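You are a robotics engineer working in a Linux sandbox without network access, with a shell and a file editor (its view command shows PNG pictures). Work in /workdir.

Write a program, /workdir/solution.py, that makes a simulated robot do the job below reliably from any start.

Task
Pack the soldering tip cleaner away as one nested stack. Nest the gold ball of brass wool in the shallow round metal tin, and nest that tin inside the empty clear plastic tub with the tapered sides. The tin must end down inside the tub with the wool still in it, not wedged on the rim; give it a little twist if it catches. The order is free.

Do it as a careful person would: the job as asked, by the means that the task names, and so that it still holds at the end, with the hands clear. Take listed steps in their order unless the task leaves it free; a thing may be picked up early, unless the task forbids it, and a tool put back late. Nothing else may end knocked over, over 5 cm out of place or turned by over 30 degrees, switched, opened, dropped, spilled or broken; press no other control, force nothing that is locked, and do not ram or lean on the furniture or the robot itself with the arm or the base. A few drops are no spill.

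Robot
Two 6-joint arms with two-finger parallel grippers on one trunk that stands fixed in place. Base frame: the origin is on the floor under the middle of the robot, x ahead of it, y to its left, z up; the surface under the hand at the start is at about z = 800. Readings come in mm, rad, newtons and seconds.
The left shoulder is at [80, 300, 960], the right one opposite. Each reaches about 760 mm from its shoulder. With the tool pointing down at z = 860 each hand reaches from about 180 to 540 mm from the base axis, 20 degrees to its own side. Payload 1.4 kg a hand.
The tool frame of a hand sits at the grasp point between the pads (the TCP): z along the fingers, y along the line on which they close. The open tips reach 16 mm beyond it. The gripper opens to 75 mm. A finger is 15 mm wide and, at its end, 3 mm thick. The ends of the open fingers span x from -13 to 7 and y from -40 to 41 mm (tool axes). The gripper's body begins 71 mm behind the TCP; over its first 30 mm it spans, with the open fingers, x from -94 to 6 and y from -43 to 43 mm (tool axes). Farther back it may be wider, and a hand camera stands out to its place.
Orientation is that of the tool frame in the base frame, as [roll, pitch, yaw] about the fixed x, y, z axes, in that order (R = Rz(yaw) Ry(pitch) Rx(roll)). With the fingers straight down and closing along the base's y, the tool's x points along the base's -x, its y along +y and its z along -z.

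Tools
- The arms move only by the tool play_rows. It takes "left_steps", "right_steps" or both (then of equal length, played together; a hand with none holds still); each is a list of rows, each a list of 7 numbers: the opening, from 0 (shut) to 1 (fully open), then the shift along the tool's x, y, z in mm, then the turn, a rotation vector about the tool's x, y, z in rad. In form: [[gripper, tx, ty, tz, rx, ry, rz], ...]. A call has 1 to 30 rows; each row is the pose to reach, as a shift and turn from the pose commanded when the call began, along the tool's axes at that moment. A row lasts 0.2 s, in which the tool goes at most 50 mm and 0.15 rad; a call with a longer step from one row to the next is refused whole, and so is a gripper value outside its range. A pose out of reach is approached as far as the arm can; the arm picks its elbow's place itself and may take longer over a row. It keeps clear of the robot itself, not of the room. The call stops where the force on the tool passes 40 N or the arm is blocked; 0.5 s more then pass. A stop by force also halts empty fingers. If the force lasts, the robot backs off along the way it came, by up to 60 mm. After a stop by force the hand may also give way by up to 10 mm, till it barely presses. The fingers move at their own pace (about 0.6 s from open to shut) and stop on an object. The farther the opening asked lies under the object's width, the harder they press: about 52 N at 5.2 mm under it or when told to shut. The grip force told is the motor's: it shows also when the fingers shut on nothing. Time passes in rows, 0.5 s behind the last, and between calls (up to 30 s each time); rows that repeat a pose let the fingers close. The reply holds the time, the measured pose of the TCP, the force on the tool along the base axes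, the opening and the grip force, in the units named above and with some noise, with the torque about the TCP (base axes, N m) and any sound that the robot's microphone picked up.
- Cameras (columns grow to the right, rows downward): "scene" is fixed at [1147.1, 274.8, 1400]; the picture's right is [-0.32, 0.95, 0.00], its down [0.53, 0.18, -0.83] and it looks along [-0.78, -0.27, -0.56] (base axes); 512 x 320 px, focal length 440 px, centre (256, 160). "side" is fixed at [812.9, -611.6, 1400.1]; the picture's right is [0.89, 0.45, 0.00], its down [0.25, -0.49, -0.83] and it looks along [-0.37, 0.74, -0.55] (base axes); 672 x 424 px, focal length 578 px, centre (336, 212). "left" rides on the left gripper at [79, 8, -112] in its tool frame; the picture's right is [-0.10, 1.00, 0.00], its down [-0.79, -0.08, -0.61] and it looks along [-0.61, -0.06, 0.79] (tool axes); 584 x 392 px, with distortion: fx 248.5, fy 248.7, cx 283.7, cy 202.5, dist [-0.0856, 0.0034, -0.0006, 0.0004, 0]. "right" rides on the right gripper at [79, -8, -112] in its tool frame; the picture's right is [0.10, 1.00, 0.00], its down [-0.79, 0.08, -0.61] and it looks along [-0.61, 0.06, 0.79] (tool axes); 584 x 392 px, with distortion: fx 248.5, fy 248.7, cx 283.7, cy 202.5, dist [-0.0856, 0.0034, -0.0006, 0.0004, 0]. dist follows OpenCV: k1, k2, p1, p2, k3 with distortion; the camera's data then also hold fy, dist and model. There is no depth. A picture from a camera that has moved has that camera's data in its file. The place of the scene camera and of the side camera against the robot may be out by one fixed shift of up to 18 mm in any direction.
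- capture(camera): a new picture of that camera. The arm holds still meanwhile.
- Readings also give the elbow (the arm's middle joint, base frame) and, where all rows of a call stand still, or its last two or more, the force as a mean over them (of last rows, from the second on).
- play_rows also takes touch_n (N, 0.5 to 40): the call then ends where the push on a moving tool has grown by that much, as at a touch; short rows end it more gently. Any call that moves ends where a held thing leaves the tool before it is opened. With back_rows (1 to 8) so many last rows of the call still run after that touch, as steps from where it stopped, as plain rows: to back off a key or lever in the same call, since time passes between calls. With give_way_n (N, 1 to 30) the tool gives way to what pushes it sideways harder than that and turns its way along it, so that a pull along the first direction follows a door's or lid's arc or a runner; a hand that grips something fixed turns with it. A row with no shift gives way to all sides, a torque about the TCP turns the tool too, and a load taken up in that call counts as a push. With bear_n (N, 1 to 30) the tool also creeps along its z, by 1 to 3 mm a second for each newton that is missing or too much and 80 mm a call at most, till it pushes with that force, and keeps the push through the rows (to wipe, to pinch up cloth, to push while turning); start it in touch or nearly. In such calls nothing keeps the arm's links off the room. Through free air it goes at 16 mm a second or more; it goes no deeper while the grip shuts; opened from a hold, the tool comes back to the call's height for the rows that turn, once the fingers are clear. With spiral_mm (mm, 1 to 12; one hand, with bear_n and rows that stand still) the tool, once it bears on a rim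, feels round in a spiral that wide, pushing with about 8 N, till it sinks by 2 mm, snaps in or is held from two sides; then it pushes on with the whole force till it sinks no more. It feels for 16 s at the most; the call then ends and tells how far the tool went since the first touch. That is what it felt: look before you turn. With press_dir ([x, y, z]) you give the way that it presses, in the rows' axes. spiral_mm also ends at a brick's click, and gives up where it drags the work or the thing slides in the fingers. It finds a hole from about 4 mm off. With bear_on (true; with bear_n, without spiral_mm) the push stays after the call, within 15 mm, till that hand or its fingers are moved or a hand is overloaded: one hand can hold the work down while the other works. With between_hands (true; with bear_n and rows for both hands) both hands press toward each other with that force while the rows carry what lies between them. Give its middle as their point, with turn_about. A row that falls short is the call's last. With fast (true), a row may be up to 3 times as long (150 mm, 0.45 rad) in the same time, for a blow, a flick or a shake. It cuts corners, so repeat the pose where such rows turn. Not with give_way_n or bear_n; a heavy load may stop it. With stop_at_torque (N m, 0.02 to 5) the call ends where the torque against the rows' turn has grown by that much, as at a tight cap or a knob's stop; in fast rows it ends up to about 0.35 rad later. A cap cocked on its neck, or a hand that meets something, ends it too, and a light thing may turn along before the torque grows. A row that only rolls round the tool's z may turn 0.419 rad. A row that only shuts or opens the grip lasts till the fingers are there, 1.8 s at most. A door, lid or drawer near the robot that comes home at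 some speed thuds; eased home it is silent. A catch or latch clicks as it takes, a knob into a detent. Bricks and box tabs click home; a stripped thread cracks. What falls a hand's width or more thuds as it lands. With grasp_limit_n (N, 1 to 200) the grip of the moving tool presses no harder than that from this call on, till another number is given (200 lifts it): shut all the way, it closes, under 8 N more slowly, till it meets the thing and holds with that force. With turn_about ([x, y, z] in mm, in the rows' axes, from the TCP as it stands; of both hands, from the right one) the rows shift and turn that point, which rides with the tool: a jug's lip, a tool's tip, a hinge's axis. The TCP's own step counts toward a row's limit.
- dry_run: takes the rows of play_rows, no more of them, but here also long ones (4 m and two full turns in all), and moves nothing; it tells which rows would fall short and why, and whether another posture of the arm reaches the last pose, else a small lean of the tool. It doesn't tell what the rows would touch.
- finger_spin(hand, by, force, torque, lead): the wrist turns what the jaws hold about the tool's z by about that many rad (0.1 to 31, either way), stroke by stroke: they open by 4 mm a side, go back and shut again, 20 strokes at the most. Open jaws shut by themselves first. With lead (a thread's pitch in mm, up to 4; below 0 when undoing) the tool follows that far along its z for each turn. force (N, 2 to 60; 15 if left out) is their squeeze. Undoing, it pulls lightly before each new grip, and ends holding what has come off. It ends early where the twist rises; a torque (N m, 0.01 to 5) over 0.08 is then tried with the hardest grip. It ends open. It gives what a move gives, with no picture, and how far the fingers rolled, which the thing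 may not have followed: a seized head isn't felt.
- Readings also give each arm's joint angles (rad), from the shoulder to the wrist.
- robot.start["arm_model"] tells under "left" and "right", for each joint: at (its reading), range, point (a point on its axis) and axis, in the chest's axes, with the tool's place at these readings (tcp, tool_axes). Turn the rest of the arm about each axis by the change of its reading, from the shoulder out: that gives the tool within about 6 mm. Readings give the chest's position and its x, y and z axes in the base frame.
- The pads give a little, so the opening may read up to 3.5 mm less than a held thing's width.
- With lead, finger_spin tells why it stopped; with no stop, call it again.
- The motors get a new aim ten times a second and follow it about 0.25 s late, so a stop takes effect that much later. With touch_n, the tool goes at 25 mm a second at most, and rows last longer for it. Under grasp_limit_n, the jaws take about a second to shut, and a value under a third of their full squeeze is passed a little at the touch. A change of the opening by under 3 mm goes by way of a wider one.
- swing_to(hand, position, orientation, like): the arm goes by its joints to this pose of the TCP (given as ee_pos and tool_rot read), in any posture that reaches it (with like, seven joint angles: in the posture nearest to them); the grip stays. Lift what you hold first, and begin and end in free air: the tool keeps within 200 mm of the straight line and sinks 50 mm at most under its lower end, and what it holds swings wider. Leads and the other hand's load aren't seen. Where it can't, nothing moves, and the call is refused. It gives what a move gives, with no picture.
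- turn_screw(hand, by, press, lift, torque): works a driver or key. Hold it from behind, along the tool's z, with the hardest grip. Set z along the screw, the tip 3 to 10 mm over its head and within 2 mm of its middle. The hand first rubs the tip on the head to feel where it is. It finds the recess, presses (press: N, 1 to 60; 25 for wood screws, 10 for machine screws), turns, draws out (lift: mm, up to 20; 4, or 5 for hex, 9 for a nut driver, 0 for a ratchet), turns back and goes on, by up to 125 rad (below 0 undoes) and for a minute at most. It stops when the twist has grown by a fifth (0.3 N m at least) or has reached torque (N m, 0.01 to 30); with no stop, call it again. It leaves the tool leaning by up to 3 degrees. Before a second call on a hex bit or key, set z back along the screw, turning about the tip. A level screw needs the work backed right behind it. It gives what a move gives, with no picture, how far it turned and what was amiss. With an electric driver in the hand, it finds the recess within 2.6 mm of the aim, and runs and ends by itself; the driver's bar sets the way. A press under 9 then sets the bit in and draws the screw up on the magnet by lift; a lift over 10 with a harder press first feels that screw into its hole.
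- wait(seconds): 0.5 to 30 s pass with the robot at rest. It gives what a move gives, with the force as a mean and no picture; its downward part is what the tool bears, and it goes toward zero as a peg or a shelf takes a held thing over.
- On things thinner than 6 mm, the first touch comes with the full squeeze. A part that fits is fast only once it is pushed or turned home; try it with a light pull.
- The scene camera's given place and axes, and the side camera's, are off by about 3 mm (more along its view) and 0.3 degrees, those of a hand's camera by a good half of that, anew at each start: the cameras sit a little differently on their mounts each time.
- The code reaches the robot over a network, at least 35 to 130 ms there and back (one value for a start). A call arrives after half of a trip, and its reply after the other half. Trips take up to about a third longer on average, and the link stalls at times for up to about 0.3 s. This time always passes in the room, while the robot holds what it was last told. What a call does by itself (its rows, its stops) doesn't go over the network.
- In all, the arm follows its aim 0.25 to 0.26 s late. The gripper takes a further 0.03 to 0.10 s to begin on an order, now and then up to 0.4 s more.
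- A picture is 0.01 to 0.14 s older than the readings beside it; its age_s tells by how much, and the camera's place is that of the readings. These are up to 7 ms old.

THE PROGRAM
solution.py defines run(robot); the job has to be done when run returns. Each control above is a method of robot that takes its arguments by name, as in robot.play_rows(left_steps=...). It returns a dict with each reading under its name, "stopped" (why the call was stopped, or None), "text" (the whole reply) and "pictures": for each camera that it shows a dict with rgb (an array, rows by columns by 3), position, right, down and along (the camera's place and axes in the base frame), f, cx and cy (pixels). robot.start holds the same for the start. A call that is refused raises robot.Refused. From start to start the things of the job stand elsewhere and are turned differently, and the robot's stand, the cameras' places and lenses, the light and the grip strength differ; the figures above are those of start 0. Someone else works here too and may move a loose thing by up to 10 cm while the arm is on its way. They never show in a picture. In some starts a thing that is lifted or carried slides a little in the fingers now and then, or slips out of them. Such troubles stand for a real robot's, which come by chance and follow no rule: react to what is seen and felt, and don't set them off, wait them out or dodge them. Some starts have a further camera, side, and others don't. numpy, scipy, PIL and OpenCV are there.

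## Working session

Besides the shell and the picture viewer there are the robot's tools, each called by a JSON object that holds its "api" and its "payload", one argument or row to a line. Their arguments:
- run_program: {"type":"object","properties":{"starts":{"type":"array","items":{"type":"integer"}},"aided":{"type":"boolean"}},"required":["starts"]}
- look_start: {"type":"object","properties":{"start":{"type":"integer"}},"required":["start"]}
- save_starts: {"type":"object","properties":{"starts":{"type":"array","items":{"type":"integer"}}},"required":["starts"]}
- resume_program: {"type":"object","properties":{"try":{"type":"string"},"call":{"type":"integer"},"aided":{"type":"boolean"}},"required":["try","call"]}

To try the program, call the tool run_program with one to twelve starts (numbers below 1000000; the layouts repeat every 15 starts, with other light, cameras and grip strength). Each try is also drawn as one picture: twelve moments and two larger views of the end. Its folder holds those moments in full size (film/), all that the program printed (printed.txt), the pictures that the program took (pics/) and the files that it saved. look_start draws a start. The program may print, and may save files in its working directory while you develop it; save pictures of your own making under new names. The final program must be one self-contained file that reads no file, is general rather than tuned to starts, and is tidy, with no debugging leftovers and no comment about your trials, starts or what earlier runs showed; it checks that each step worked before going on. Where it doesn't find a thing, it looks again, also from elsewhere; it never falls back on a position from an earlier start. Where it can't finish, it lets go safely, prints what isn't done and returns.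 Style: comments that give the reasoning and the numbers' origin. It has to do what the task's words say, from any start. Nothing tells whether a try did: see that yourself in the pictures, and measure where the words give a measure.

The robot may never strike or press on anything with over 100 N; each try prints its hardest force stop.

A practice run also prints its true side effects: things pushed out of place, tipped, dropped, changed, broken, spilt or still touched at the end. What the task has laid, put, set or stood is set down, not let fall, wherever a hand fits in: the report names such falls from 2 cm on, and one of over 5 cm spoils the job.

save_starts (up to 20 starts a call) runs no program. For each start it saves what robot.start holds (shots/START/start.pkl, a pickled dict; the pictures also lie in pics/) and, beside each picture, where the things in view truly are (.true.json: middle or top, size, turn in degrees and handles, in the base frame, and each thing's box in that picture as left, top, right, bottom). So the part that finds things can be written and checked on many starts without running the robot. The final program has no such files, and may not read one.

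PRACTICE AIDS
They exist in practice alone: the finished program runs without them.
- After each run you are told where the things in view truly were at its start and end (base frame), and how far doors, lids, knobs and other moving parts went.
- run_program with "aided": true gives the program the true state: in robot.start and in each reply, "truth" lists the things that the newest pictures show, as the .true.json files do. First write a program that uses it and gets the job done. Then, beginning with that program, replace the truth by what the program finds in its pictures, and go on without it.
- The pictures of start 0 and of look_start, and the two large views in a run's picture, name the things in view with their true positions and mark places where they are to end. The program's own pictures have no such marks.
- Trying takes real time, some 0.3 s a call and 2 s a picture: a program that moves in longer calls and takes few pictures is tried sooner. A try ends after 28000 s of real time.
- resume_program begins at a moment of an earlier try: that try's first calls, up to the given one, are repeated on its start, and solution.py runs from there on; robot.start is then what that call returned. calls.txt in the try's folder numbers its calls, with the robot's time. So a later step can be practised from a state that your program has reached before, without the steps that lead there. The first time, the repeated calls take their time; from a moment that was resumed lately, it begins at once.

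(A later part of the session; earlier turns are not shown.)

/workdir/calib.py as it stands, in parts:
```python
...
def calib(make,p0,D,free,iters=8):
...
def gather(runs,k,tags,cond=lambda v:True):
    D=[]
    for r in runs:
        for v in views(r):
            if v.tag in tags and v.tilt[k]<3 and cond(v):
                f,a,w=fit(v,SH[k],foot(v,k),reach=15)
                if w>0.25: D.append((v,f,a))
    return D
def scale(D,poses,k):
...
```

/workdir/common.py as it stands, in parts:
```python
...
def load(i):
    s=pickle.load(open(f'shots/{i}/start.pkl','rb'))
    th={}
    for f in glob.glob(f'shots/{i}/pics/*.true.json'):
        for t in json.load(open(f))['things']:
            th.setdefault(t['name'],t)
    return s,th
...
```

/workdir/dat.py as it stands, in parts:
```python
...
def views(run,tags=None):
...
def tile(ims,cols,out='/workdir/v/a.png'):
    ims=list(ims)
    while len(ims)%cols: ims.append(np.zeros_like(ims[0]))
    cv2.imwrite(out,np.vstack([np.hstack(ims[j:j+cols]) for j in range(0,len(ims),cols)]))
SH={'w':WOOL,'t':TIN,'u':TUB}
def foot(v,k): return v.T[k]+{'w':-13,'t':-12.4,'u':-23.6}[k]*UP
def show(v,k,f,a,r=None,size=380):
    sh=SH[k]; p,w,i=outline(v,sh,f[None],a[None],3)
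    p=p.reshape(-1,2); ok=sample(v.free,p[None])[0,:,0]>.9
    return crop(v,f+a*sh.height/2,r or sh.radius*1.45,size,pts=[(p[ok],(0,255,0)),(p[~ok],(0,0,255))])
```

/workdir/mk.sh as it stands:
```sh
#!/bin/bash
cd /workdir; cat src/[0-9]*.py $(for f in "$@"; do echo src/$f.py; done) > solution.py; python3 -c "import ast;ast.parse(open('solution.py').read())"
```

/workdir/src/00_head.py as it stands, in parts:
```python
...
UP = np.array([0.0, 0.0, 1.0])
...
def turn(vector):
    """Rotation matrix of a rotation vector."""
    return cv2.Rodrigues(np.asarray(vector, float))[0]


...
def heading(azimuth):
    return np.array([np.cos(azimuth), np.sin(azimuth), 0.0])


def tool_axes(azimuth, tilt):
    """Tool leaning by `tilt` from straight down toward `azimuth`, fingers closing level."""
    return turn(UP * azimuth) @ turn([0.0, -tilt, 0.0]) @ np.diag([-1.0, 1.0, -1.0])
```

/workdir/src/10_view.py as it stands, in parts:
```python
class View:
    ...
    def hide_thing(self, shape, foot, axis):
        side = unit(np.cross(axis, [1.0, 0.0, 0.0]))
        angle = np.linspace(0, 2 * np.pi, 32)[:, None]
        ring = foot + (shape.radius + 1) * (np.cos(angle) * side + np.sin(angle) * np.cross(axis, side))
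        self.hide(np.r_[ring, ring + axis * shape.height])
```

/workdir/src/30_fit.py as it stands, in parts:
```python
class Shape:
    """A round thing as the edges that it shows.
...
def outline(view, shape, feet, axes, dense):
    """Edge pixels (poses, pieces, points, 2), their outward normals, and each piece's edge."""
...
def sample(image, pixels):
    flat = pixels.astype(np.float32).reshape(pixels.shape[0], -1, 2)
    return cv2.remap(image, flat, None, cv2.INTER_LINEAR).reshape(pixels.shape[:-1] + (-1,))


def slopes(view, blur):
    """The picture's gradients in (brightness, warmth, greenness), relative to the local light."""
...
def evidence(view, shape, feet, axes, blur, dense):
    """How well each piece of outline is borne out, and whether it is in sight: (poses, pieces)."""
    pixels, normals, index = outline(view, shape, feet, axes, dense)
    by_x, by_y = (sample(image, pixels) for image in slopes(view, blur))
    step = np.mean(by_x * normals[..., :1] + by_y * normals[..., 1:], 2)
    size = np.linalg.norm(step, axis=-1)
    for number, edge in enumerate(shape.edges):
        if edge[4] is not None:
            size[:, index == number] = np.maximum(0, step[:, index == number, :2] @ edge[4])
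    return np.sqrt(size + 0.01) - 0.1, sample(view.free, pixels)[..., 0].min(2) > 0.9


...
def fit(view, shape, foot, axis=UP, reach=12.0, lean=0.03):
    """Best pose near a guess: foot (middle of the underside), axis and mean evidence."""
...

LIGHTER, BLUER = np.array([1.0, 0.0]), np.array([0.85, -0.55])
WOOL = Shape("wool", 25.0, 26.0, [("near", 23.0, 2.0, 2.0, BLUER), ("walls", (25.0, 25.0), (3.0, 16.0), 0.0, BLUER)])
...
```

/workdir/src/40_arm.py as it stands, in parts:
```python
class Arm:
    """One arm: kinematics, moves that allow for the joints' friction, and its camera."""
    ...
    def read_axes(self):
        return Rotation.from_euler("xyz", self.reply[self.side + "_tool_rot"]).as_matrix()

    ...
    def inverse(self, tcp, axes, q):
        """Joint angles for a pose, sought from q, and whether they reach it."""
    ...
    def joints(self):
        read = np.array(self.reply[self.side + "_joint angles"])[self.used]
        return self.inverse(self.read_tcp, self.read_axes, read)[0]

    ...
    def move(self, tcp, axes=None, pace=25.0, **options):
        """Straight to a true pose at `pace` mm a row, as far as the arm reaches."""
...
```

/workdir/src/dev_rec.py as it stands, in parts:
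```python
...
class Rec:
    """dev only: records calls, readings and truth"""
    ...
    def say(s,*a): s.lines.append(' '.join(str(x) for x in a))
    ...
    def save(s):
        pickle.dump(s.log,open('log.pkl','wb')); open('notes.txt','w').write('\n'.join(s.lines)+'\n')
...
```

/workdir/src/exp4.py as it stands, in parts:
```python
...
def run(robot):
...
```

View /workdir/v/a.png

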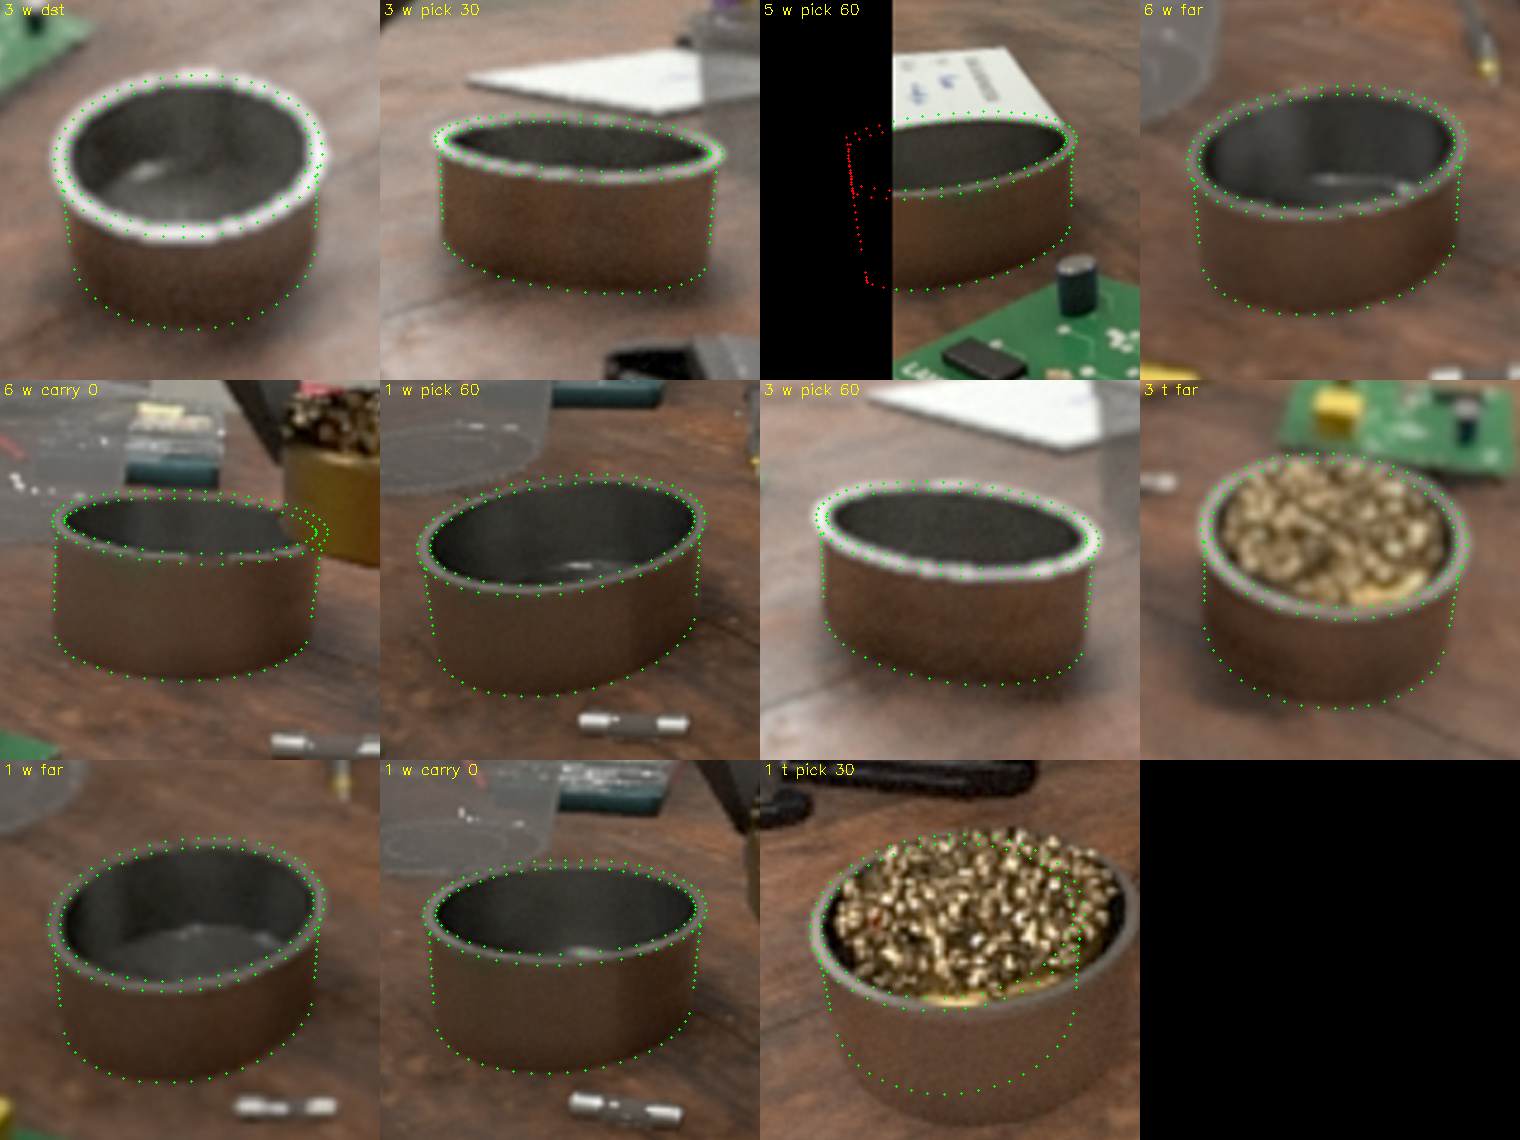

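```bash
cd /workdir && python3 - <<'EOF'
from dat import *
ims=[]
for r,tag in(('010_start1','t pick 30'),('010_start3','t pick 30'),('010_start3','w far'),('011_start6','w carry 1'),('011_start6','t carry 1'),('010_start5','w pick 60')):
    v=[v for v in views('runs/'+r) if v.tag==tag][-1]
    gx,gy=[g[...,0] for g in slopes(v,0.7)]
    a,b,c=[cv2.GaussianBlur(x,(0,0),2.5) for x in(gx*gx,gy*gy,gx*gy)]
    lam=np.sqrt(np.maximum(0,(a+b)/2-np.sqrt((a-b)**2/4+c*c)))
    im=np.hstack([v.rgb[:,:,::-1],cv2.applyColorMap(np.clip(lam/0.2*255,0,255).astype(np.uint8),cv2.COLORMAP_JET)])
    ims.append(cv2.resize(cv2.rotate(im,cv2.ROTATE_180)[130:],None,fx=.8,fy=.8,interpolation=cv2.INTER_AREA))
tile(ims,2)
EOF
```

```text
(no output)
```

View /workdir/v/a.png

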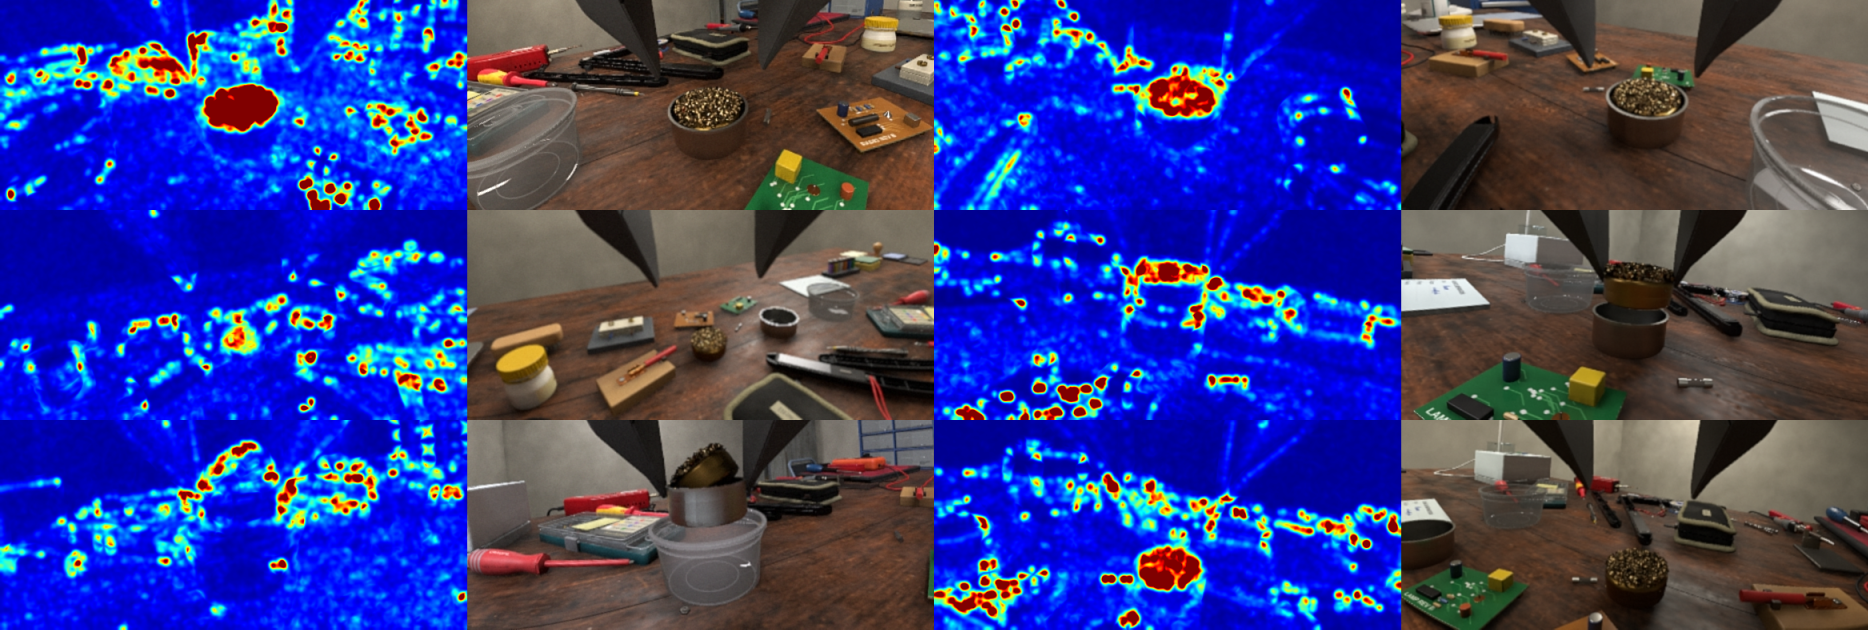

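```bash
cd /workdir && python3 - <<'EOF'
s=open('src/30_fit.py').read()
s=s.replace('''    return np.sqrt(size + 0.01) - 0.1,''','''    speckle = np.mean(np.abs(by_x[..., 0] * normals[..., 1] - by_y[..., 0] * normals[..., 0]), 2)
    return np.sqrt(size / (1 + (speckle / 0.08) ** 2) + 0.01) - 0.1,''')
i=s.index('LIGHTER, BLUER')
s=s[:i]+'''LIGHTER, BLUER, WARMER = np.array([1.0, 0.0]), np.array([0.85, -0.55]), np.array([-0.25, 1.0])
WOOL = Shape("wool", 25.0, 26.0, [("near", 23.0, 2.0, 2.0, BLUER), ("walls", (25.0, 25.0), (3.0, 16.0), 0.0, BLUER)])
TIN = Shape("tin", 30.0, 25.0, [("ring", 30.0, 24.1, 0.7, WARMER), ("ring", 29.5, 24.0, -1.3, LIGHTER),
                                ("near", 28.0, -0.4, 0.7, None), ("walls", (28.9, 29.6), (3.0, 21.0), 0.0, None)])
TUB = Shape("tub", 43.0, 47.0, [("ring", 41.5, 45.5, 1.5, -BLUER), ("ring", 41.5, 45.5, -1.5, BLUER),
                                ("near", 32.0, 2.0, 2.0, -BLUER), ("walls", (34.5, 38.0), (3.0, 38.0), 0.0, -BLUER)])
'''
open('src/30_fit.py','w').write(s)
EOF
python3 - <<'EOF'
from calib import *
runs=glob.glob('runs/01[01]_*')
mk=lambda p:Shape('wool',25,26,[("near",p[0],p[1],p[2],BLUER),("walls",(p[3],p[4]),(3.,16.),0.,BLUER)])
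p0=[23,2,2,25,25]; SH['w']=mk(p0)
D=gather(runs,'w',['w pick 60','w pick 30','w pick 0','w lift']); print(len(D))
p,poses=calib(mk,p0,D,[1,0,1,0,1],6); scale(D,poses,'w')
SH['w']=mk(p); ims=[show(v,'w',*q) for (v,_,_),q in list(zip(D,poses))[::8]][:4]
mk=lambda p:Shape('tub',43,47,[("ring",p[0],p[1],p[2],-BLUER),("ring",p[3],p[4],p[5],BLUER),("near",p[6],p[7],p[8],-BLUER),("walls",(p[9],p[10]),(3.,36.),0.,-BLUER)])
p0=[42,45.5,1.5,42,45.5,-1.5,32,2,2,34.5,38]; SH['u']=mk(p0)
D=gather(runs,'u',['t dst','t far','t pick 60','t pick 30','w dst','w carry 1','w check2','t carry 0']); print(len(D))
p,poses=calib(mk,p0,D,[0,0,1,1,1,1,1,1,1,1,1],10); scale(D,poses,'u')
SH['u']=mk(p); ims+=[show(v,'u',*q) for (v,_,_),q in list(zip(D,poses))[::3]][:8]; tile(ims,4)
EOF
```

```text
30
[23.1, 2.0, 1.48, 25.0, 25.89] 0.300
[23.18, 2.0, 1.49, 25.0, 26.25] 0.200
[23.23, 2.0, 1.49, 25.0, 26.39] 0.100
[23.23, 2.0, 1.5, 25.0, 26.41] 0.100
[23.24, 2.0, 1.49, 25.0, 26.41] 0.100
[23.26, 2.0, 1.48, 25.0, 26.43] 0.100
too far by 0.054 rms [1.1 0.6 0.3] bias 6 [-1.1 -1.9 -2.8]
18
[42.0, 45.5, 0.84, 42.11, 45.59, -2.16, 32.37, 3.49, 1.55, 33.78, 38.14] 0.400
[42.0, 45.5, 0.3, 42.06, 45.62, -2.59, 32.52, 4.34, 1.23, 33.2, 38.07] 0.300
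[42.0, 45.5, -0.07, 42.07, 45.63, -2.94, 32.57, 4.76, 1.0, 32.9, 37.9] 0.300
[42.0, 45.5, -0.32, 42.03, 45.63, -3.14, 32.59, 5.0, 0.83, 32.73, 37.74] 0.300
[42.0, 45.5, -0.5, 42.02, 45.63, -3.29, 32.62, 5.16, 0.7, 32.62, 37.6] 0.300
[42.0, 45.5, -0.64, 42.02, 45.62, -3.41, 32.65, 5.26, 0.59, 32.54, 37.5] 0.300
[42.0, 45.5, -0.75, 42.0, 45.61, -3.49, 32.7, 5.36, 0.5, 32.48, 37.42] 0.300
[42.0, 45.5, -0.82, 41.99, 45.61, -3.54, 32.74, 5.4, 0.41, 32.44, 37.35] 0.300
[42.0, 45.5, -0.87, 41.96, 45.61, -3.57, 32.79, 5.46, 0.34, 32.41, 37.31] 0.300
[42.0, 45.5, -0.92, 41.95, 45.6, -3.61, 32.83, 5.47, 0.27, 32.4, 37.25] 0.300
too far by -0.077 rms [4.7 1.2 5. ] bias 8 [-8.4 -5.8 -6.5]
```

View /workdir/v/a.png

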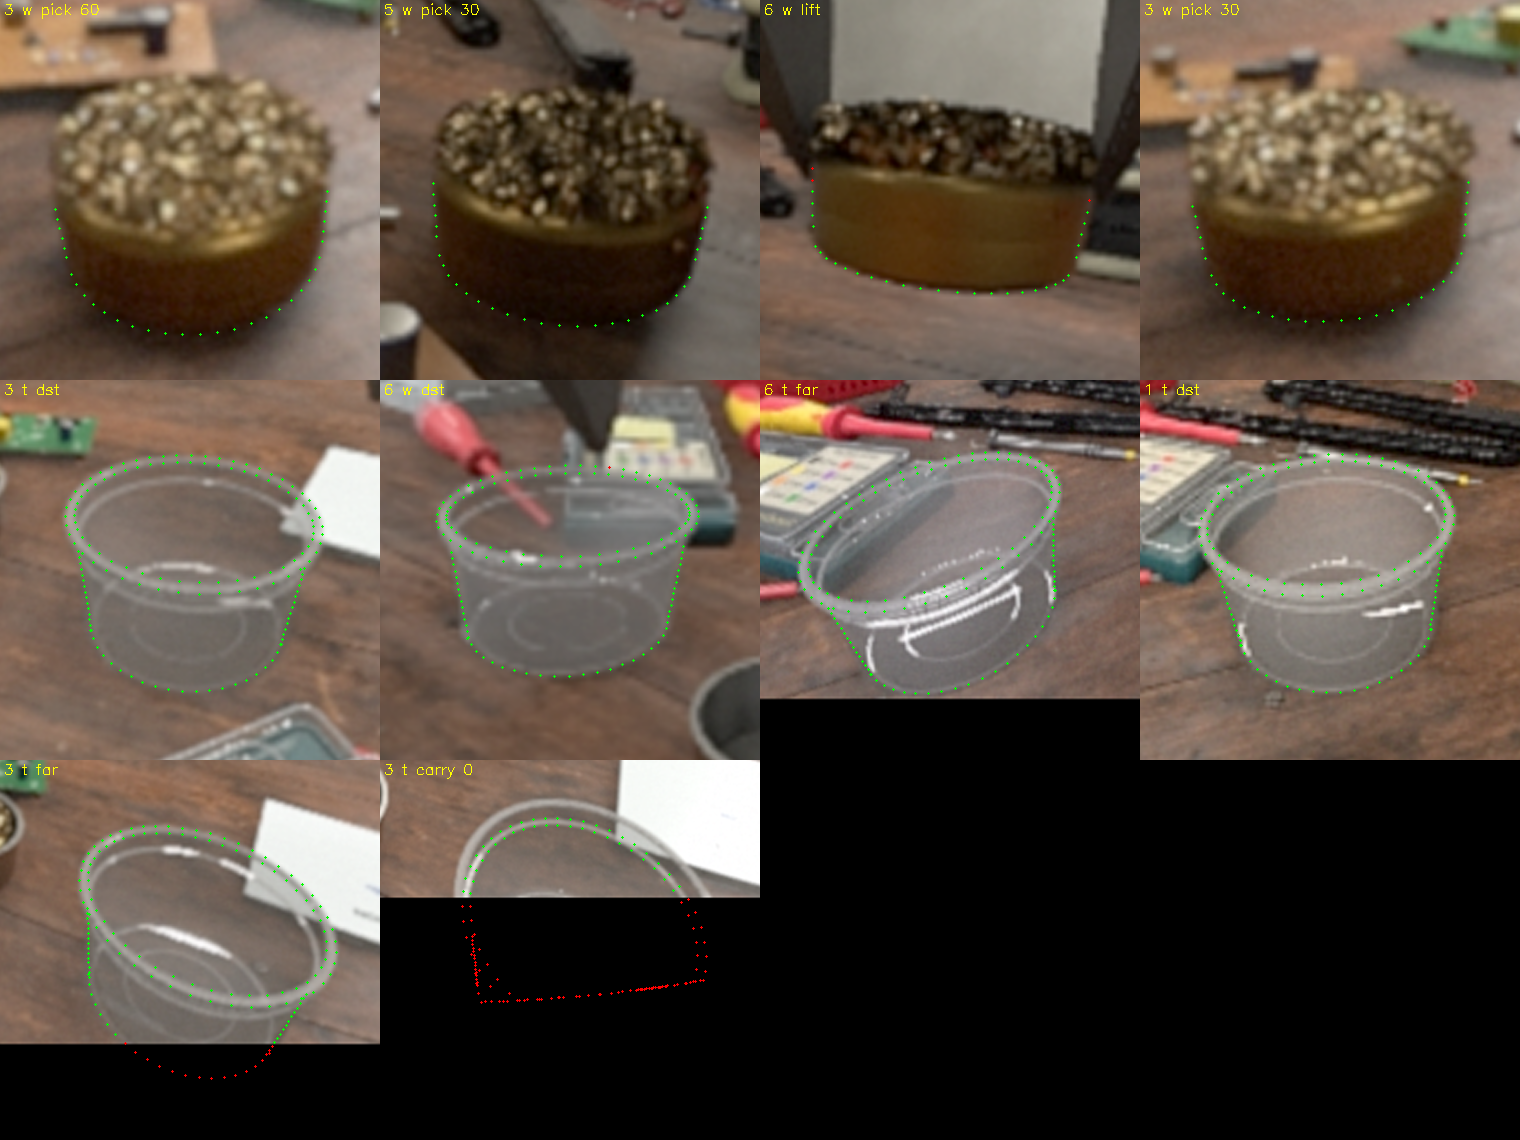

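```bash
cd /workdir && python3 - <<'EOF'
s=open('src/30_fit.py').read()
i=s.index('WOOL = ')
s=s[:i]+'''WOOL = Shape("wool", 25.0, 26.0, [("near", 22.1, 1.9, 1.4, BLUER), ("walls", (23.7, 25.0), (3.0, 15.0), 0.0, BLUER)])
TIN = Shape("tin", 30.0, 25.0, [("ring", 30.0, 24.1, 0.7, WARMER), ("ring", 29.5, 24.0, -1.3, LIGHTER),
                                ("near", 28.0, -0.4, 0.7, None), ("walls", (28.9, 29.6), (3.0, 21.0), 0.0, None)])
TUB = Shape("tub", 43.0, 47.0, [("ring", 43.0, 45.0, 1.4, -BLUER), ("ring", 43.0, 45.0, -1.4, BLUER),
                                ("near", 34.2, 1.5, 1.0, -BLUER), ("walls", (34.9, 40.4), (3.0, 36.0), 0.0, -BLUER)])
'''
open('src/30_fit.py','w').write(s)
EOF
cat > pairs.py <<'EOF'
from dat import *
def pairs(runs,show_=False):
    P=[]
    for r in runs:
        for v in views(r):
            if not any(t in v.tag for t in('pick','far','dst','carry','lift','grip')): continue
            F={}
            for k in 'wtu':
                if v.tilt[k]>3 or np.linalg.norm(v.T[k]-v.place)>260: continue
                if k=='w' and np.linalg.norm((v.T['w']-v.T['t'])[:2])<5 and v.T['w'][2]-v.T['t'][2]<25: continue
                if k=='t' and v.tilt['w']>5 and np.linalg.norm((v.T['w']-v.T['t'])[:2])<15: continue
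                px,_,_=outline(v,SH[k],foot(v,k)[None],UP[None],3)
                if (sample(v.free,px)>.9).mean()<0.6: continue
                f,a,w=fit(v,SH[k],foot(v,k),reach=14)
                if w>0.22:
                    F[k]=f
                    if v.T[k][2]>835: v.hide_thing(SH[k],f,a)
            for a,b in('wt','tu'):
                if a in F and b in F: P.append((a,b,F[a]-v.place,F[b]-v.place,foot(v,a)-foot(v,b),v.run[5:]+' '+v.tag))
    return P
def solve(P):
    def res(x):
        s=dict(zip('wtu',x[:3])); dz=dict(zip('wtu',[x[3],0,x[4]])); out=[]
        for a,b,fa,fb,T,_ in P:
            e=fa/(1+s[a])-UP*dz[a]-fb/(1+s[b])+UP*dz[b]-T
            C=np.eye(3)*(0.5**2)+0.015**2*(T@T*np.eye(3)-np.outer(T,T))+np.outer(fa,fa)*.005**2+np.outer(fb,fb)*.005**2
            out.append((np.linalg.solve(np.linalg.cholesky(C),e),e))
        return out
    o=least_squares(lambda x:np.ravel([r[0] for r in res(x)]),np.zeros(5),loss='cauchy',f_scale=2)
    print('too far (w,t,u)',np.round(o.x[:3],4).tolist(),'too high (w,u)',np.round(o.x[3:],2).tolist(),'+-',np.round(np.sqrt(np.diag(np.linalg.inv(o.jac.T@o.jac))),4).tolist())
    return res(o.x)
if __name__=='__main__':
    P=pairs([r for a in sys.argv[1:] for r in glob.glob('runs/'+a+'*')]); R=solve(P)
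    for p,r in zip(P,R):
        if 'carry' in p[5] or np.abs(r[0]).max()>3: print(p[5],p[0]+p[1],r[1])
    print(len(P))
EOF
python3 pairs.py 010 011
```

```text
too far (w,t,u) [0.0061, -0.0111, -0.0175] too high (w,u) [-1.24, -2.33] +- [0.0037, 0.0016, 0.0039, 0.2737, 1.1389]
010_start3 w pick 60 wt [-3.   4.4  3.3]
010_start3 w pick 60 wt [-3.1  4.6  3. ]
010_start1 w carry 0 wt [ 1.9  0.5 -1.4]
010_start1 w carry 1 wt [2.3 0.2 0.8]
010_start1 w carry 2 wt [ 4.1  1.4 -1.9]
010_start1 t carry 0 tu [4.1 0.8 0.7]
011_start3 w pick 60 wt [-2.3  3.7  3.1]
011_start3 w carry 0 wt [ 2.9 -1.3 -0.1]
011_start3 w carry 1 wt [ 2.5 -2.5 -0.7]
011_start3 w carry 2 wt [-0.3 -0.8  2. ]
011_start6 w carry 0 wt [ 7.1  1.7 -3. ]
011_start6 w carry 2 wt [ 3.   0.3 -0.2]
011_start1 w carry 0 wt [ 1.4  0.5 -0.6]
011_start1 w carry 1 wt [ 3.7  2.1 -0.3]
011_start1 w carry 2 wt [ 3.2  1.1 -0.6]
011_start1 t carry 0 tu [ 2.1 -0.4 -0.8]
46
```

```bash
cd /workdir && python3 - <<'EOF'
from dat import *
ims=[]
for r,tag in(('011_start6','w lift'),('011_start6','w carry 0'),('011_start1','w carry 1'),('011_start3','w carry 0'),('011_start3','w carry 1'),('011_start1','w pick 0')):
    v=[v for v in views('runs/'+r) if v.tag==tag][-1]
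    f,a,w=fit(v,WOOL,foot(v,'w')); ims.append(show(v,'w',f,a,r=33,size=520)); print(r,tag,f-foot(v,'w'),np.degrees(a[:2]),w)
tile(ims,3)
EOF
```

```text
011_start6 w lift [-0.1  3.5 -3.3] [ 2.  -1.9] 0.45562654098823174
011_start6 w carry 0 [ 3.8  4.  -5.2] [ 0.5 -0.7] 0.41652932174251933
011_start1 w carry 1 [ 1.2 -0.6 -4.7] [-1.4 -1.4] 0.28342702086647187
011_start3 w carry 0 [12.  -3.4 -3.4] [-0.4 -0.3] 0.4182314441310828
011_start3 w carry 1 [ 9.5 -3.9 -0.5] [-0.5  0.1] 0.2851517035552303
011_start1 w pick 0 [-1.7 -3.1 -4.3] [ 0.5 -1.6] 0.3741986477376203
```

View /workdir/v/a.png

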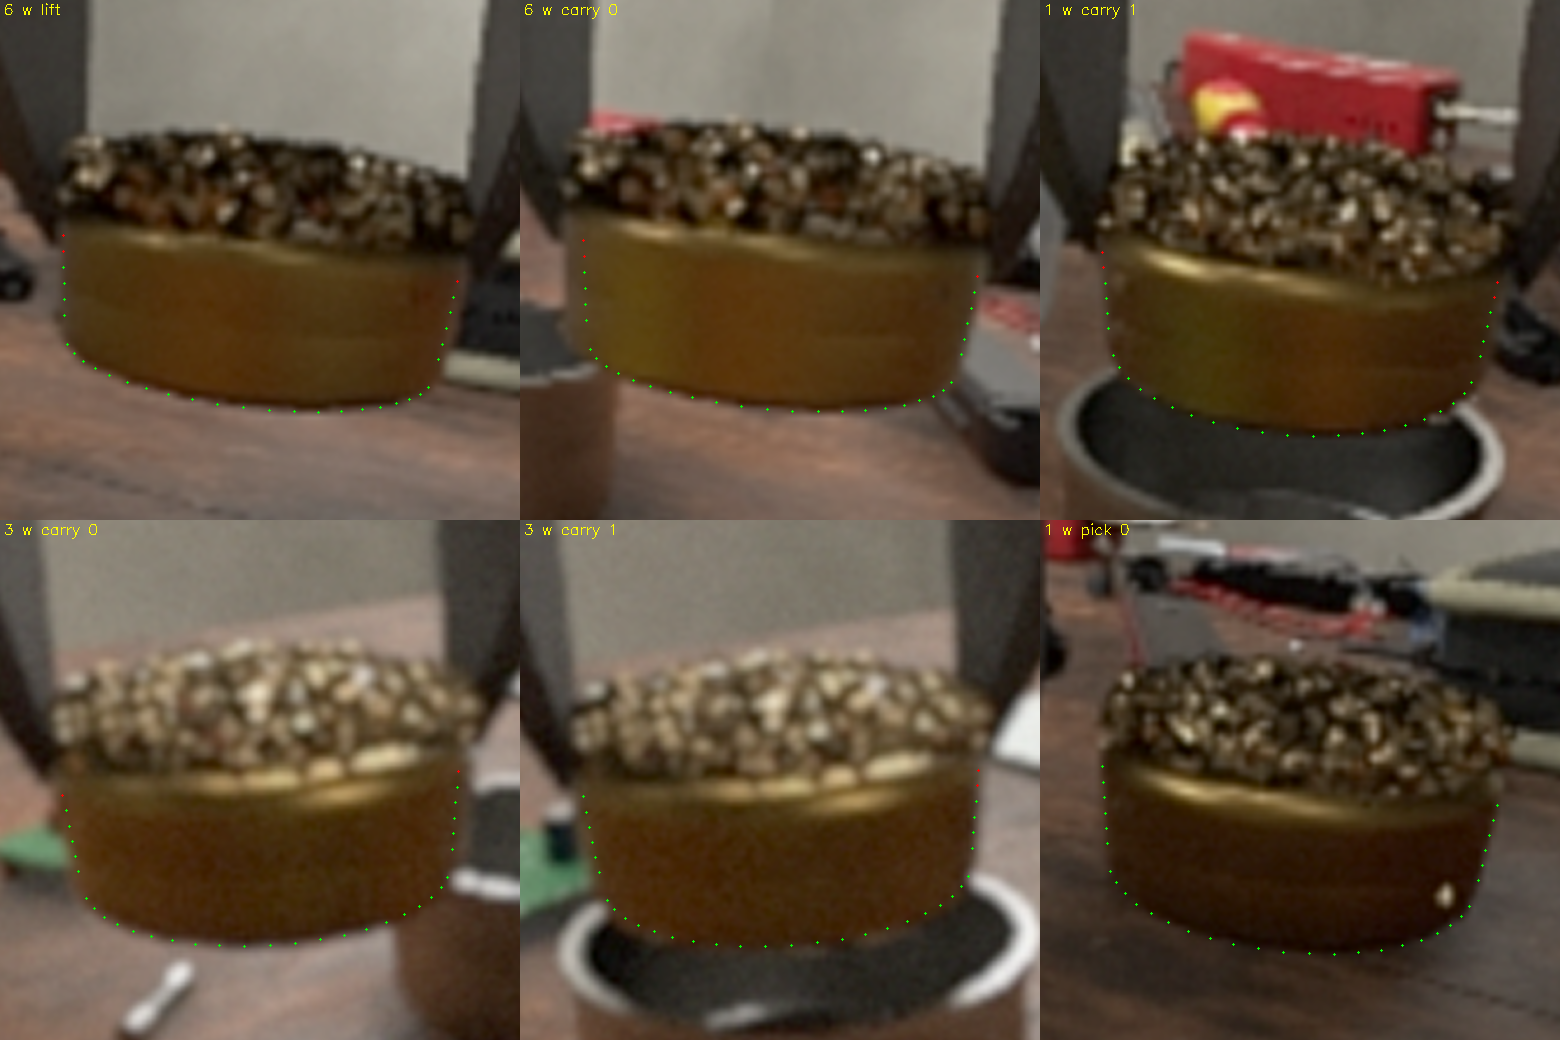

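```bash
cd /workdir && python3 - <<'EOF'
s=open('src/30_fit.py').read()
i=s.index('WOOL = ')
s=s[:i]+'''WOOL = Shape("wool", 25.0, 26.0, [("near", 22.0, 1.4, 1.4, BLUER), ("walls", (23.6, 24.85), (2.5, 14.5), 0.0, BLUER)])
TIN = Shape("tin", 30.0, 25.0, [("ring", 30.3, 25.1, 0.7, WARMER), ("ring", 29.8, 25.0, -1.3, LIGHTER),
                                ("near", 28.3, 0.3, 0.7, None), ("walls", (29.2, 29.9), (3.7, 22.0), 0.0, None)])
TUB = Shape("tub", 43.0, 47.0, [("ring", 43.8, 44.2, 1.4, -BLUER), ("ring", 43.8, 44.2, -1.4, BLUER),
                                ("near", 34.8, 0.0, 1.0, -BLUER), ("walls", (35.5, 41.1), (1.5, 35.0), 0.0, -BLUER)])
'''
open('src/30_fit.py','w').write(s)
EOF
cat > lag.py <<'EOF'
from dat import *
def lags(run,h):
    L=pickle.load(open(run+'/log.pkl','rb'))
    class F: start=L[0]['reply']
    a=Arm(F,h); p,A=a.read_tcp,a.read_axes; q=a.joints(); qc=q.copy(); out=[]
    for e in L:
        if e['name']=='play_rows' and h+'_steps' in e['kw']:
            r=e['kw'][h+'_steps'][-1]; p,A=p+A@r[1:4],A@turn(r[4:7]); t0=a.read_tcp; a.reply=e['reply']
            if e['reply']['stopped']: p,A=a.read_tcp,a.read_axes
            q1=a.joints(); qc1=a.inverse(p,A,q1)[0]; out.append((e['tag'],len(e['kw'][h+'_steps']),(qc1-qc)*1e3,(q1-q)*1e3,(qc1-q1)*1e3,a.read_tcp-t0)); q,qc=q1,qc1
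    return out
if __name__=='__main__':
    for o in lags(sys.argv[1],sys.argv[2]):
        if o[0][0] in 'wt': print('%-10s %2d'%o[:2],*[' '.join('%6.1f'%np.clip(x,-99,99) for x in v[:5])+' |' for v in o[3:5]],o[5])
EOF
python3 lag.py runs/011_start6 left
```

```text
Traceback (most recent call last):
  File "/workdir/lag.py", line 14, in <module>
    if o[0][0] in 'wt': print('%-10s %2d'%o[:2],*[' '.join('%6.1f'%np.clip(x,-99,99) for x in v[:5])+' |' for v in o[3:5]],o[5])
       ~~~~^^^
IndexError: string index out of range
```

```bash
cd /workdir && sed -i "s/o\[0\]\[0\] in 'wt'/o[0][:2] in('w ','t ')/" lag.py && python3 lag.py runs/011_start6 left | sed -n 2,36p; echo; python3 lag.py runs/011_start1 right | sed -n 3,28p
```

```text
t dst       5   99.0   99.0  -99.0   62.3   10.7 |   -1.3    8.3   -3.7    8.2   -2.6 | [ -18.2 -109.6   -1.4]
t far       7   -5.8   99.0   39.3  -99.0   -6.1 |   -3.5   15.0   -7.0  -12.5   -1.8 | [ 41.8 -17.8 -43.1]
t far       3   -2.9    6.7   -2.5  -20.2   -2.4 |   -2.4   14.6  -12.2   -2.4    4.9 | [ 4.1 -0.3  0.2]
t pick 60   3   -3.4   19.2  -32.7    1.5    3.6 |   -2.3   10.7   -0.5   -3.2    4.8 | [6.2 0.  1.3]
t pick 60   3    0.9   -0.1    0.1    9.0   -1.1 |   -0.6    8.2   -0.3    0.5    6.4 | [-1.8  0.  -1.5]
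t pick 60   4    1.4   81.1  -34.0  -41.1    4.2 |    0.4   19.2  -19.8    0.0    3.7 | [  8.   -4.2 -30.6]
t pick 30   4    1.6   61.9   10.5  -77.4   -0.4 |    0.5    9.8    2.2   -3.6   -1.4 | [  4.2  -3.3 -31.3]
t pick 30   3   -0.4   -1.0    2.7    9.3   -5.9 |    0.6  -15.6   10.7    0.8    2.8 | [-2.2  0.5 -2. ]
t pick 30   3   -0.8   -1.9    7.3   -2.4    0.2 |    1.6  -20.5    9.0    0.8    7.3 | [-0.8  0.9 -1.4]
t pick 30   3    1.7   -5.6    8.3   -4.8    7.9 |    0.8  -20.7    2.7    0.6    2.2 | [-0.4  0.3  1. ]
t pick 30   3   -0.6   -2.5   -0.4   -0.1   -0.5 |   -0.1  -20.0   -0.6   -3.8   -1.6 | [0.5 0.1 1.8]
t pick 0    3   -0.2    2.5    0.8  -10.5   -1.5 |   -1.0   11.6  -14.6    4.9   -3.2 | [ 1.3 -0.5 -0.2]
t pick 0    3   -0.2   -0.1   -8.6    1.9   -2.3 |   -1.0   14.7  -17.0    9.0   -2.8 | [ 1.4 -1.1  3.3]
t pick 0    3   -0.3    4.9  -10.5    7.6   -0.2 |   -0.8   13.6  -11.6    8.7   -2.7 | [ 0.6 -0.1 -0.1]
t pick 0    3   -0.2    6.1  -14.1   13.1   -2.1 |   -0.1    9.1    1.4    1.9   -0.2 | [ 0.2 -0.3 -0.3]
t pick 0    3   -0.2    0.0   -3.2   10.1   -0.0 |    0.8   -6.9    9.3   -0.8    3.7 | [-0.9  0.6 -0.4]
t pick 0    3    0.3   -1.2    9.1   -4.8    2.0 |    0.5   -5.7    0.1    4.1    1.7 | [-1.1  0.4 -2.2]
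t grip      6   -1.5  -46.9  -99.0   99.0   -1.4 |    3.1  -19.8  -23.0    3.2    3.7 | [-3.6  3.  44.7]
t lift      6  -67.8  -93.0   99.0  -61.8   83.4 |   -3.0  -28.2   12.2  -29.7    7.1 | [11.1 56.  11. ]
t lift      3    0.3    1.0   13.0  -22.1    9.2 |   -4.4  -23.6    3.9  -20.5    1.4 | [ 1.3  0.2 -2.3]
t lift      3   -3.6  -11.9   17.8   -9.3   -8.1 |   -2.1  -20.9   -2.9  -19.4    5.5 | [-0.9  1.5  1.6]
t lift      3    2.1    2.3   -1.1  -10.3    2.3 |   -0.5    1.1   -9.1  -16.7    6.9 | [ 1.5 -1.4  0.7]
t carry 0   6  -99.0  -45.7   82.7  -47.7  -84.4 |   -1.5  -24.9    6.0  -18.7   -4.5 | [12.7 59.3  1.9]
t carry 0   3    2.3    1.3    9.4   -7.6   -5.3 |    0.9   -3.5   -1.6   -3.5   -1.8 | [-1.4 -1.9 -3.4]
t carry 0   3   -0.5   -0.3   -0.6    1.9   -0.4 |    1.7   -8.5   -3.5    3.5    2.4 | [-0.1  0.3  0.1]
t carry 0   3    1.5    1.9   -2.7   15.6    5.9 |    1.1   -9.7   -2.8   -4.3   -1.5 | [-2.2  0.7 -2.7]
t carry 0   3   -0.5   -0.9    2.8   -2.0   -3.0 |    0.7   -4.5  -12.2   -4.4   -3.1 | [-0.2  0.1 -0.3]
t carry 1   3   -3.2   -2.2  -19.5   24.7   -3.3 |   -1.1  -27.7    0.7  -20.1   -0.2 | [0.5 1.4 5.3]
t carry 1   3    1.3    1.4    6.1  -16.4    1.8 |   -0.3    3.0   -7.7  -11.3    2.2 | [ 1.2 -1.2 -0.7]
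t carry 2   3   -0.6    2.6    0.5  -13.1   -0.6 |    0.5    9.4   -7.2  -11.9    4.2 | [ 2.1 -0.2  0.4]
t carry 2   3    1.4    5.8   -3.3    4.4    0.6 |    0.5    6.9    5.3  -11.5    5.3 | [-0.6 -0.6 -3. ]
t carry 2   3   -1.4    5.4   17.6  -11.0   -0.3 |    0.8    8.0   -5.9   -9.9    7.0 | [-2.1  1.5 -8.8]
t down 2    3    0.7   15.3    1.5   -7.8    0.7 |    1.4    5.6   -2.6  -24.5    7.7 | [-0.2 -0.3 -8.8]
t down 2    3    0.6   16.9    4.7  -24.7    4.0 |    1.2    4.2    0.9  -21.9    4.6 | [ 1.9 -0.3 -8.4]
t down 2    3    1.0    8.4    4.3  -18.7    1.7 |    0.1    7.8    7.9  -24.1   -1.5 | [ 1.4 -0.8 -3.9]

w pick 60   3   -0.3   19.8  -31.4  -14.3    5.4 |   -5.6   14.8  -13.8    1.4   -0.6 | [8.4 2.3 2.1]
w pick 60   3   -1.3   -1.7    0.7    8.1   -0.5 |   -5.8   -7.7  -15.2    8.6   -0.5 | [-1.2 -1.5 -0.3]
w pick 60   4   -0.6   94.6  -63.7  -21.8    0.8 |   -5.8   14.0  -15.0    2.1   -0.9 | [ 10.    3.7 -30. ]
w pick 30   4   -2.2   35.7   40.9  -80.6   -1.4 |   -4.3   15.4    0.4   -2.0   -1.3 | [  2.5  -0.3 -26.8]
w pick 30   3    0.5   -1.9    6.7    0.2    0.2 |   -1.7   -6.8    2.0    7.8   -0.5 | [-1.5 -0.3 -1.4]
w pick 0    3    0.6    1.4   -3.5    4.0   -1.0 |    0.0  -10.2    6.2    5.2    1.0 | [-0.3  0.4 -0.1]
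w pick 0    3    0.5   -0.6    2.6    0.1    1.7 |   -0.5   -9.6    3.7    5.1   -0.6 | [-0.6 -0.1 -0.6]
w grip      4   -1.2  -30.2  -56.0   99.0   -2.1 |    0.3  -16.5  -16.2    8.5   -0.7 | [-2.6 -1.5 26.8]
w lift      5   56.8  -10.7   -3.2    0.6  -69.5 |    2.6   -4.7  -17.1    5.2   -7.3 | [-16.1  40.7   7.8]
w lift      3    1.3    4.2  -13.7    0.8   -5.0 |    3.7    8.4   -5.3   -3.3   -3.2 | [1.6 2.6 2.6]
w lift      3    0.2   -1.8    7.0   -5.3    0.5 |    4.4   12.7   -6.3    8.5    1.3 | [-0.4  0.  -0.9]
w lift      3    1.1   -0.3    4.1    5.1    1.2 |    4.1   13.9   -5.8    6.1    2.9 | [-2.  -0.4 -2.1]
w carry 0   6   99.0  -35.7   47.3  -17.4   73.2 |    3.7   -6.0  -20.5   17.2    5.4 | [-31.2  48.7   5.8]
w carry 0   3   -0.7    3.8   -4.5    7.7    0.0 |    2.2   13.8  -21.0    9.6    7.2 | [-0.5 -0.9 -1.6]
w carry 0   3    0.4    4.0  -15.3    3.4    2.8 |    1.6   12.2  -11.6    2.6    6.1 | [2.2 1.2 3. ]
w carry 0   3   -0.7    2.9   -5.3    7.4   -0.6 |    1.6   11.4   -3.7   -4.2    4.9 | [-0.3 -0.6 -0.7]
w carry 1   3    3.2    7.8   -8.9   -7.9    1.7 |    4.3   14.8   -8.7   -2.9    2.5 | [ 1.6  3.  -0.3]
w carry 1   3    1.0   -0.1    4.7   -2.6    0.6 |    3.6   16.4   -7.0    8.6   -0.3 | [-0.7  0.1 -1.4]
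w carry 2   3    0.6    6.6   -4.8    5.1    1.0 |    3.4   11.6    9.9   -3.5   -2.7 | [-0.7  0.  -2.9]
w carry 2   3    0.4   -1.0   35.5  -20.6   -3.4 |    3.1   17.1  -13.9    9.8   -1.2 | [ -3.9  -1.5 -10.2]
w carry 2   3    0.6    4.3   -1.6  -11.7    2.6 |    2.7   21.9    0.8   -7.4   -0.5 | [ 2.   1.2 -0.5]
w down 2    3   -0.5    4.1   -0.7  -15.4   -0.4 |    0.5   24.4    7.0   -4.6   -2.6 | [ 2.6  1.3 -0.2]
w low       3   -0.9    5.1   12.6  -10.8   -1.8 |    1.4   19.3   -5.6    6.2   -0.8 | [-1.1 -1.  -6.5]
w open      5   -0.3  -48.2  -20.3   75.5    0.3 |    2.2  -15.4   -8.7    3.3    0.4 | [-4.8 -3.2 27.1]
w up        3    1.0   -2.8    5.5   -4.7    2.0 |    1.2  -12.6  -14.2    8.0   -1.7 | [-0.2  0.2  0.2]
w up        3   -1.7  -99.0   99.0   -7.6   -2.7 |    2.5  -11.7    2.4   11.8   -1.5 | [-23.1 -15.   45.6]
```

```bash
cd /workdir && cat > src/exp5.py <<'EOF'

def run(robot):
  R=Rec(robot); R.lines=[]
  try:
    a=Arm(R,'left'); az=-0.4; A=tool_axes(az,np.radians(44)); P=np.r_[a.points[0,:2],900]+heading(az)*610
    B=np.array([heading(az),heading(az+np.pi/2),UP])
    def raw(d,n,extra=1):
        p=a.tcp; v=a.read_axes.T@(B.T@np.array(d,float)); rows=[[1.0,*(v*(i+1)/n),0,0,0] for i in range(n)]
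        a.reply=R.play_rows(left_steps=[[float(x) for x in r] for r in rows+rows[-1:]*extra]); return (B@(a.tcp-p)).round(1)
    def wait(t=0.5):
        p=a.tcp; a.reply=R.wait(seconds=t); return (B@(a.tcp-p)).round(1)
    def top(): a.move(P+UP*50,A); a.move(P+UP*20,A,pace=12)
    R.tag='w x'
    top(); R.say('steps',*[raw([0,0,-1.5],1,0) for _ in range(14)],'wait',wait(),wait(),wait(3))
    top(); R.say('steps4',*[(raw([0,0,-4],2,1).tolist(),wait().tolist()) for _ in range(6)])
    for n in (1,3,10,25):
        out=[]
        for _ in range(3):
            top(); out+=[raw([0,0,-20],n),wait(1)]
        R.say('rows',n,*out)
    top(); R.say('fwd',*[raw([1.5,0,0],1,0) for _ in range(8)],'back',*[raw([-1.5,0,0],1,0) for _ in range(10)])
  finally: R.save()
EOF
./mk.sh dev_rec exp5
```

```text
(no output)
```

{"api": "run_program", "payload": {
  "starts": [1],
  "aided": true
}}

```text
start 1: the program ran to its end; ended at 132 s after 101 calls; force stops 0; side effects: none; picture: runs/012_start1/film.png
truly, at the start (base frame, mm): brass wool middle [650.0, -60.0, 813.0], turned -90.0 degrees; tip cleaner tin middle [612.0, 38.0, 812.0], turned 103.0 degrees; plastic tub middle [642.0, 173.0, 824.0], turned -137.0 degrees; cleaning brush middle [515.0, -330.0, 817.0], turned -78.0 degrees; rechargeable battery middle [508.0, 376.0, 828.0], turned -15.0 degrees; repair form pad middle [529.0, 276.0, 803.0], turned -97.0 degrees; rechargeable battery middle [510.0, 398.0, 828.0], turned -38.0 degrees; rechargeable battery middle [511.0, 419.0, 828.0], turned -61.0 degrees; terminal block middle [525.0, -190.0, 813.0], turned -97.0 degrees; slotted terminal screw middle [527.0, -174.0, 828.0], turned to 0.0 degrees (shut 0.0, open 340.0); battery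 rack middle [512.0, 430.0, 808.0], turned -94.0 degrees; rechargeable battery middle [513.0, 441.0, 828.0], turned -84.0 degrees; rechargeable battery middle [514.0, 462.0, 828.0], turned -107.0 degrees; lid middle [610.0, -300.0, 847.0], turned -120.0 degrees; flux jar middle [610.0, -300.0, 825.0], turned -120.0 degrees; rechargeable battery middle [516.0, 484.0, 828.0], turned -130.0 degrees
truly, at the end (base frame, mm): brass wool middle [650.0, -60.0, 813.0], turned -90.0 degrees; tip cleaner tin middle [612.0, 38.0, 812.0], turned 103.0 degrees; plastic tub middle [642.0, 173.0, 824.0], turned -137.0 degrees; sooted glass fuse middle [596.0, -8.0, 803.0], turned -55.0 degrees; cleaning brush middle [515.0, -330.0, 817.0], turned -78.0 degrees; lamp driver board middle [525.0, 40.0, 809.0], turned -71.0 degrees; precision screwdriver middle [744.0, 109.0, 805.0], turned -134.0 degrees; radio board middle [535.0, -65.0, 809.0], turned -114.0 degrees; terminal block middle [525.0, -190.0, 813.0], turned -97.0 degrees; pouch zip middle [742.0, -37.0, 817.0], slid to 0.0 (shut 0.0, open 110.0); slotted terminal screw middle [527.0, -174.0, 828.0], turned to 0.0 degrees (shut 0.0, open 340.0); hair straightener middle [787.0, 61.0, 808.0], turned -142.0 degrees; lid middle [610.0, -300.0, 847.0], turned -120.0 degrees; flux jar middle [610.0, -300.0, 825.0], turned -120.0 degrees; heater wire middle [810.0, 20.0, 813.0]; heater wire middle [812.0, 24.0, 811.0]
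truly, parts that move: slotted terminal screw turns from 0 (shut) to 340 (open) degrees: 0 at the start, 0 to 0 on the way, 0 at the end; pouch zip slides from 0 (shut) to 110 (open) mm: 0 at the start, 0 to 0 on the way, 0 at the end
```

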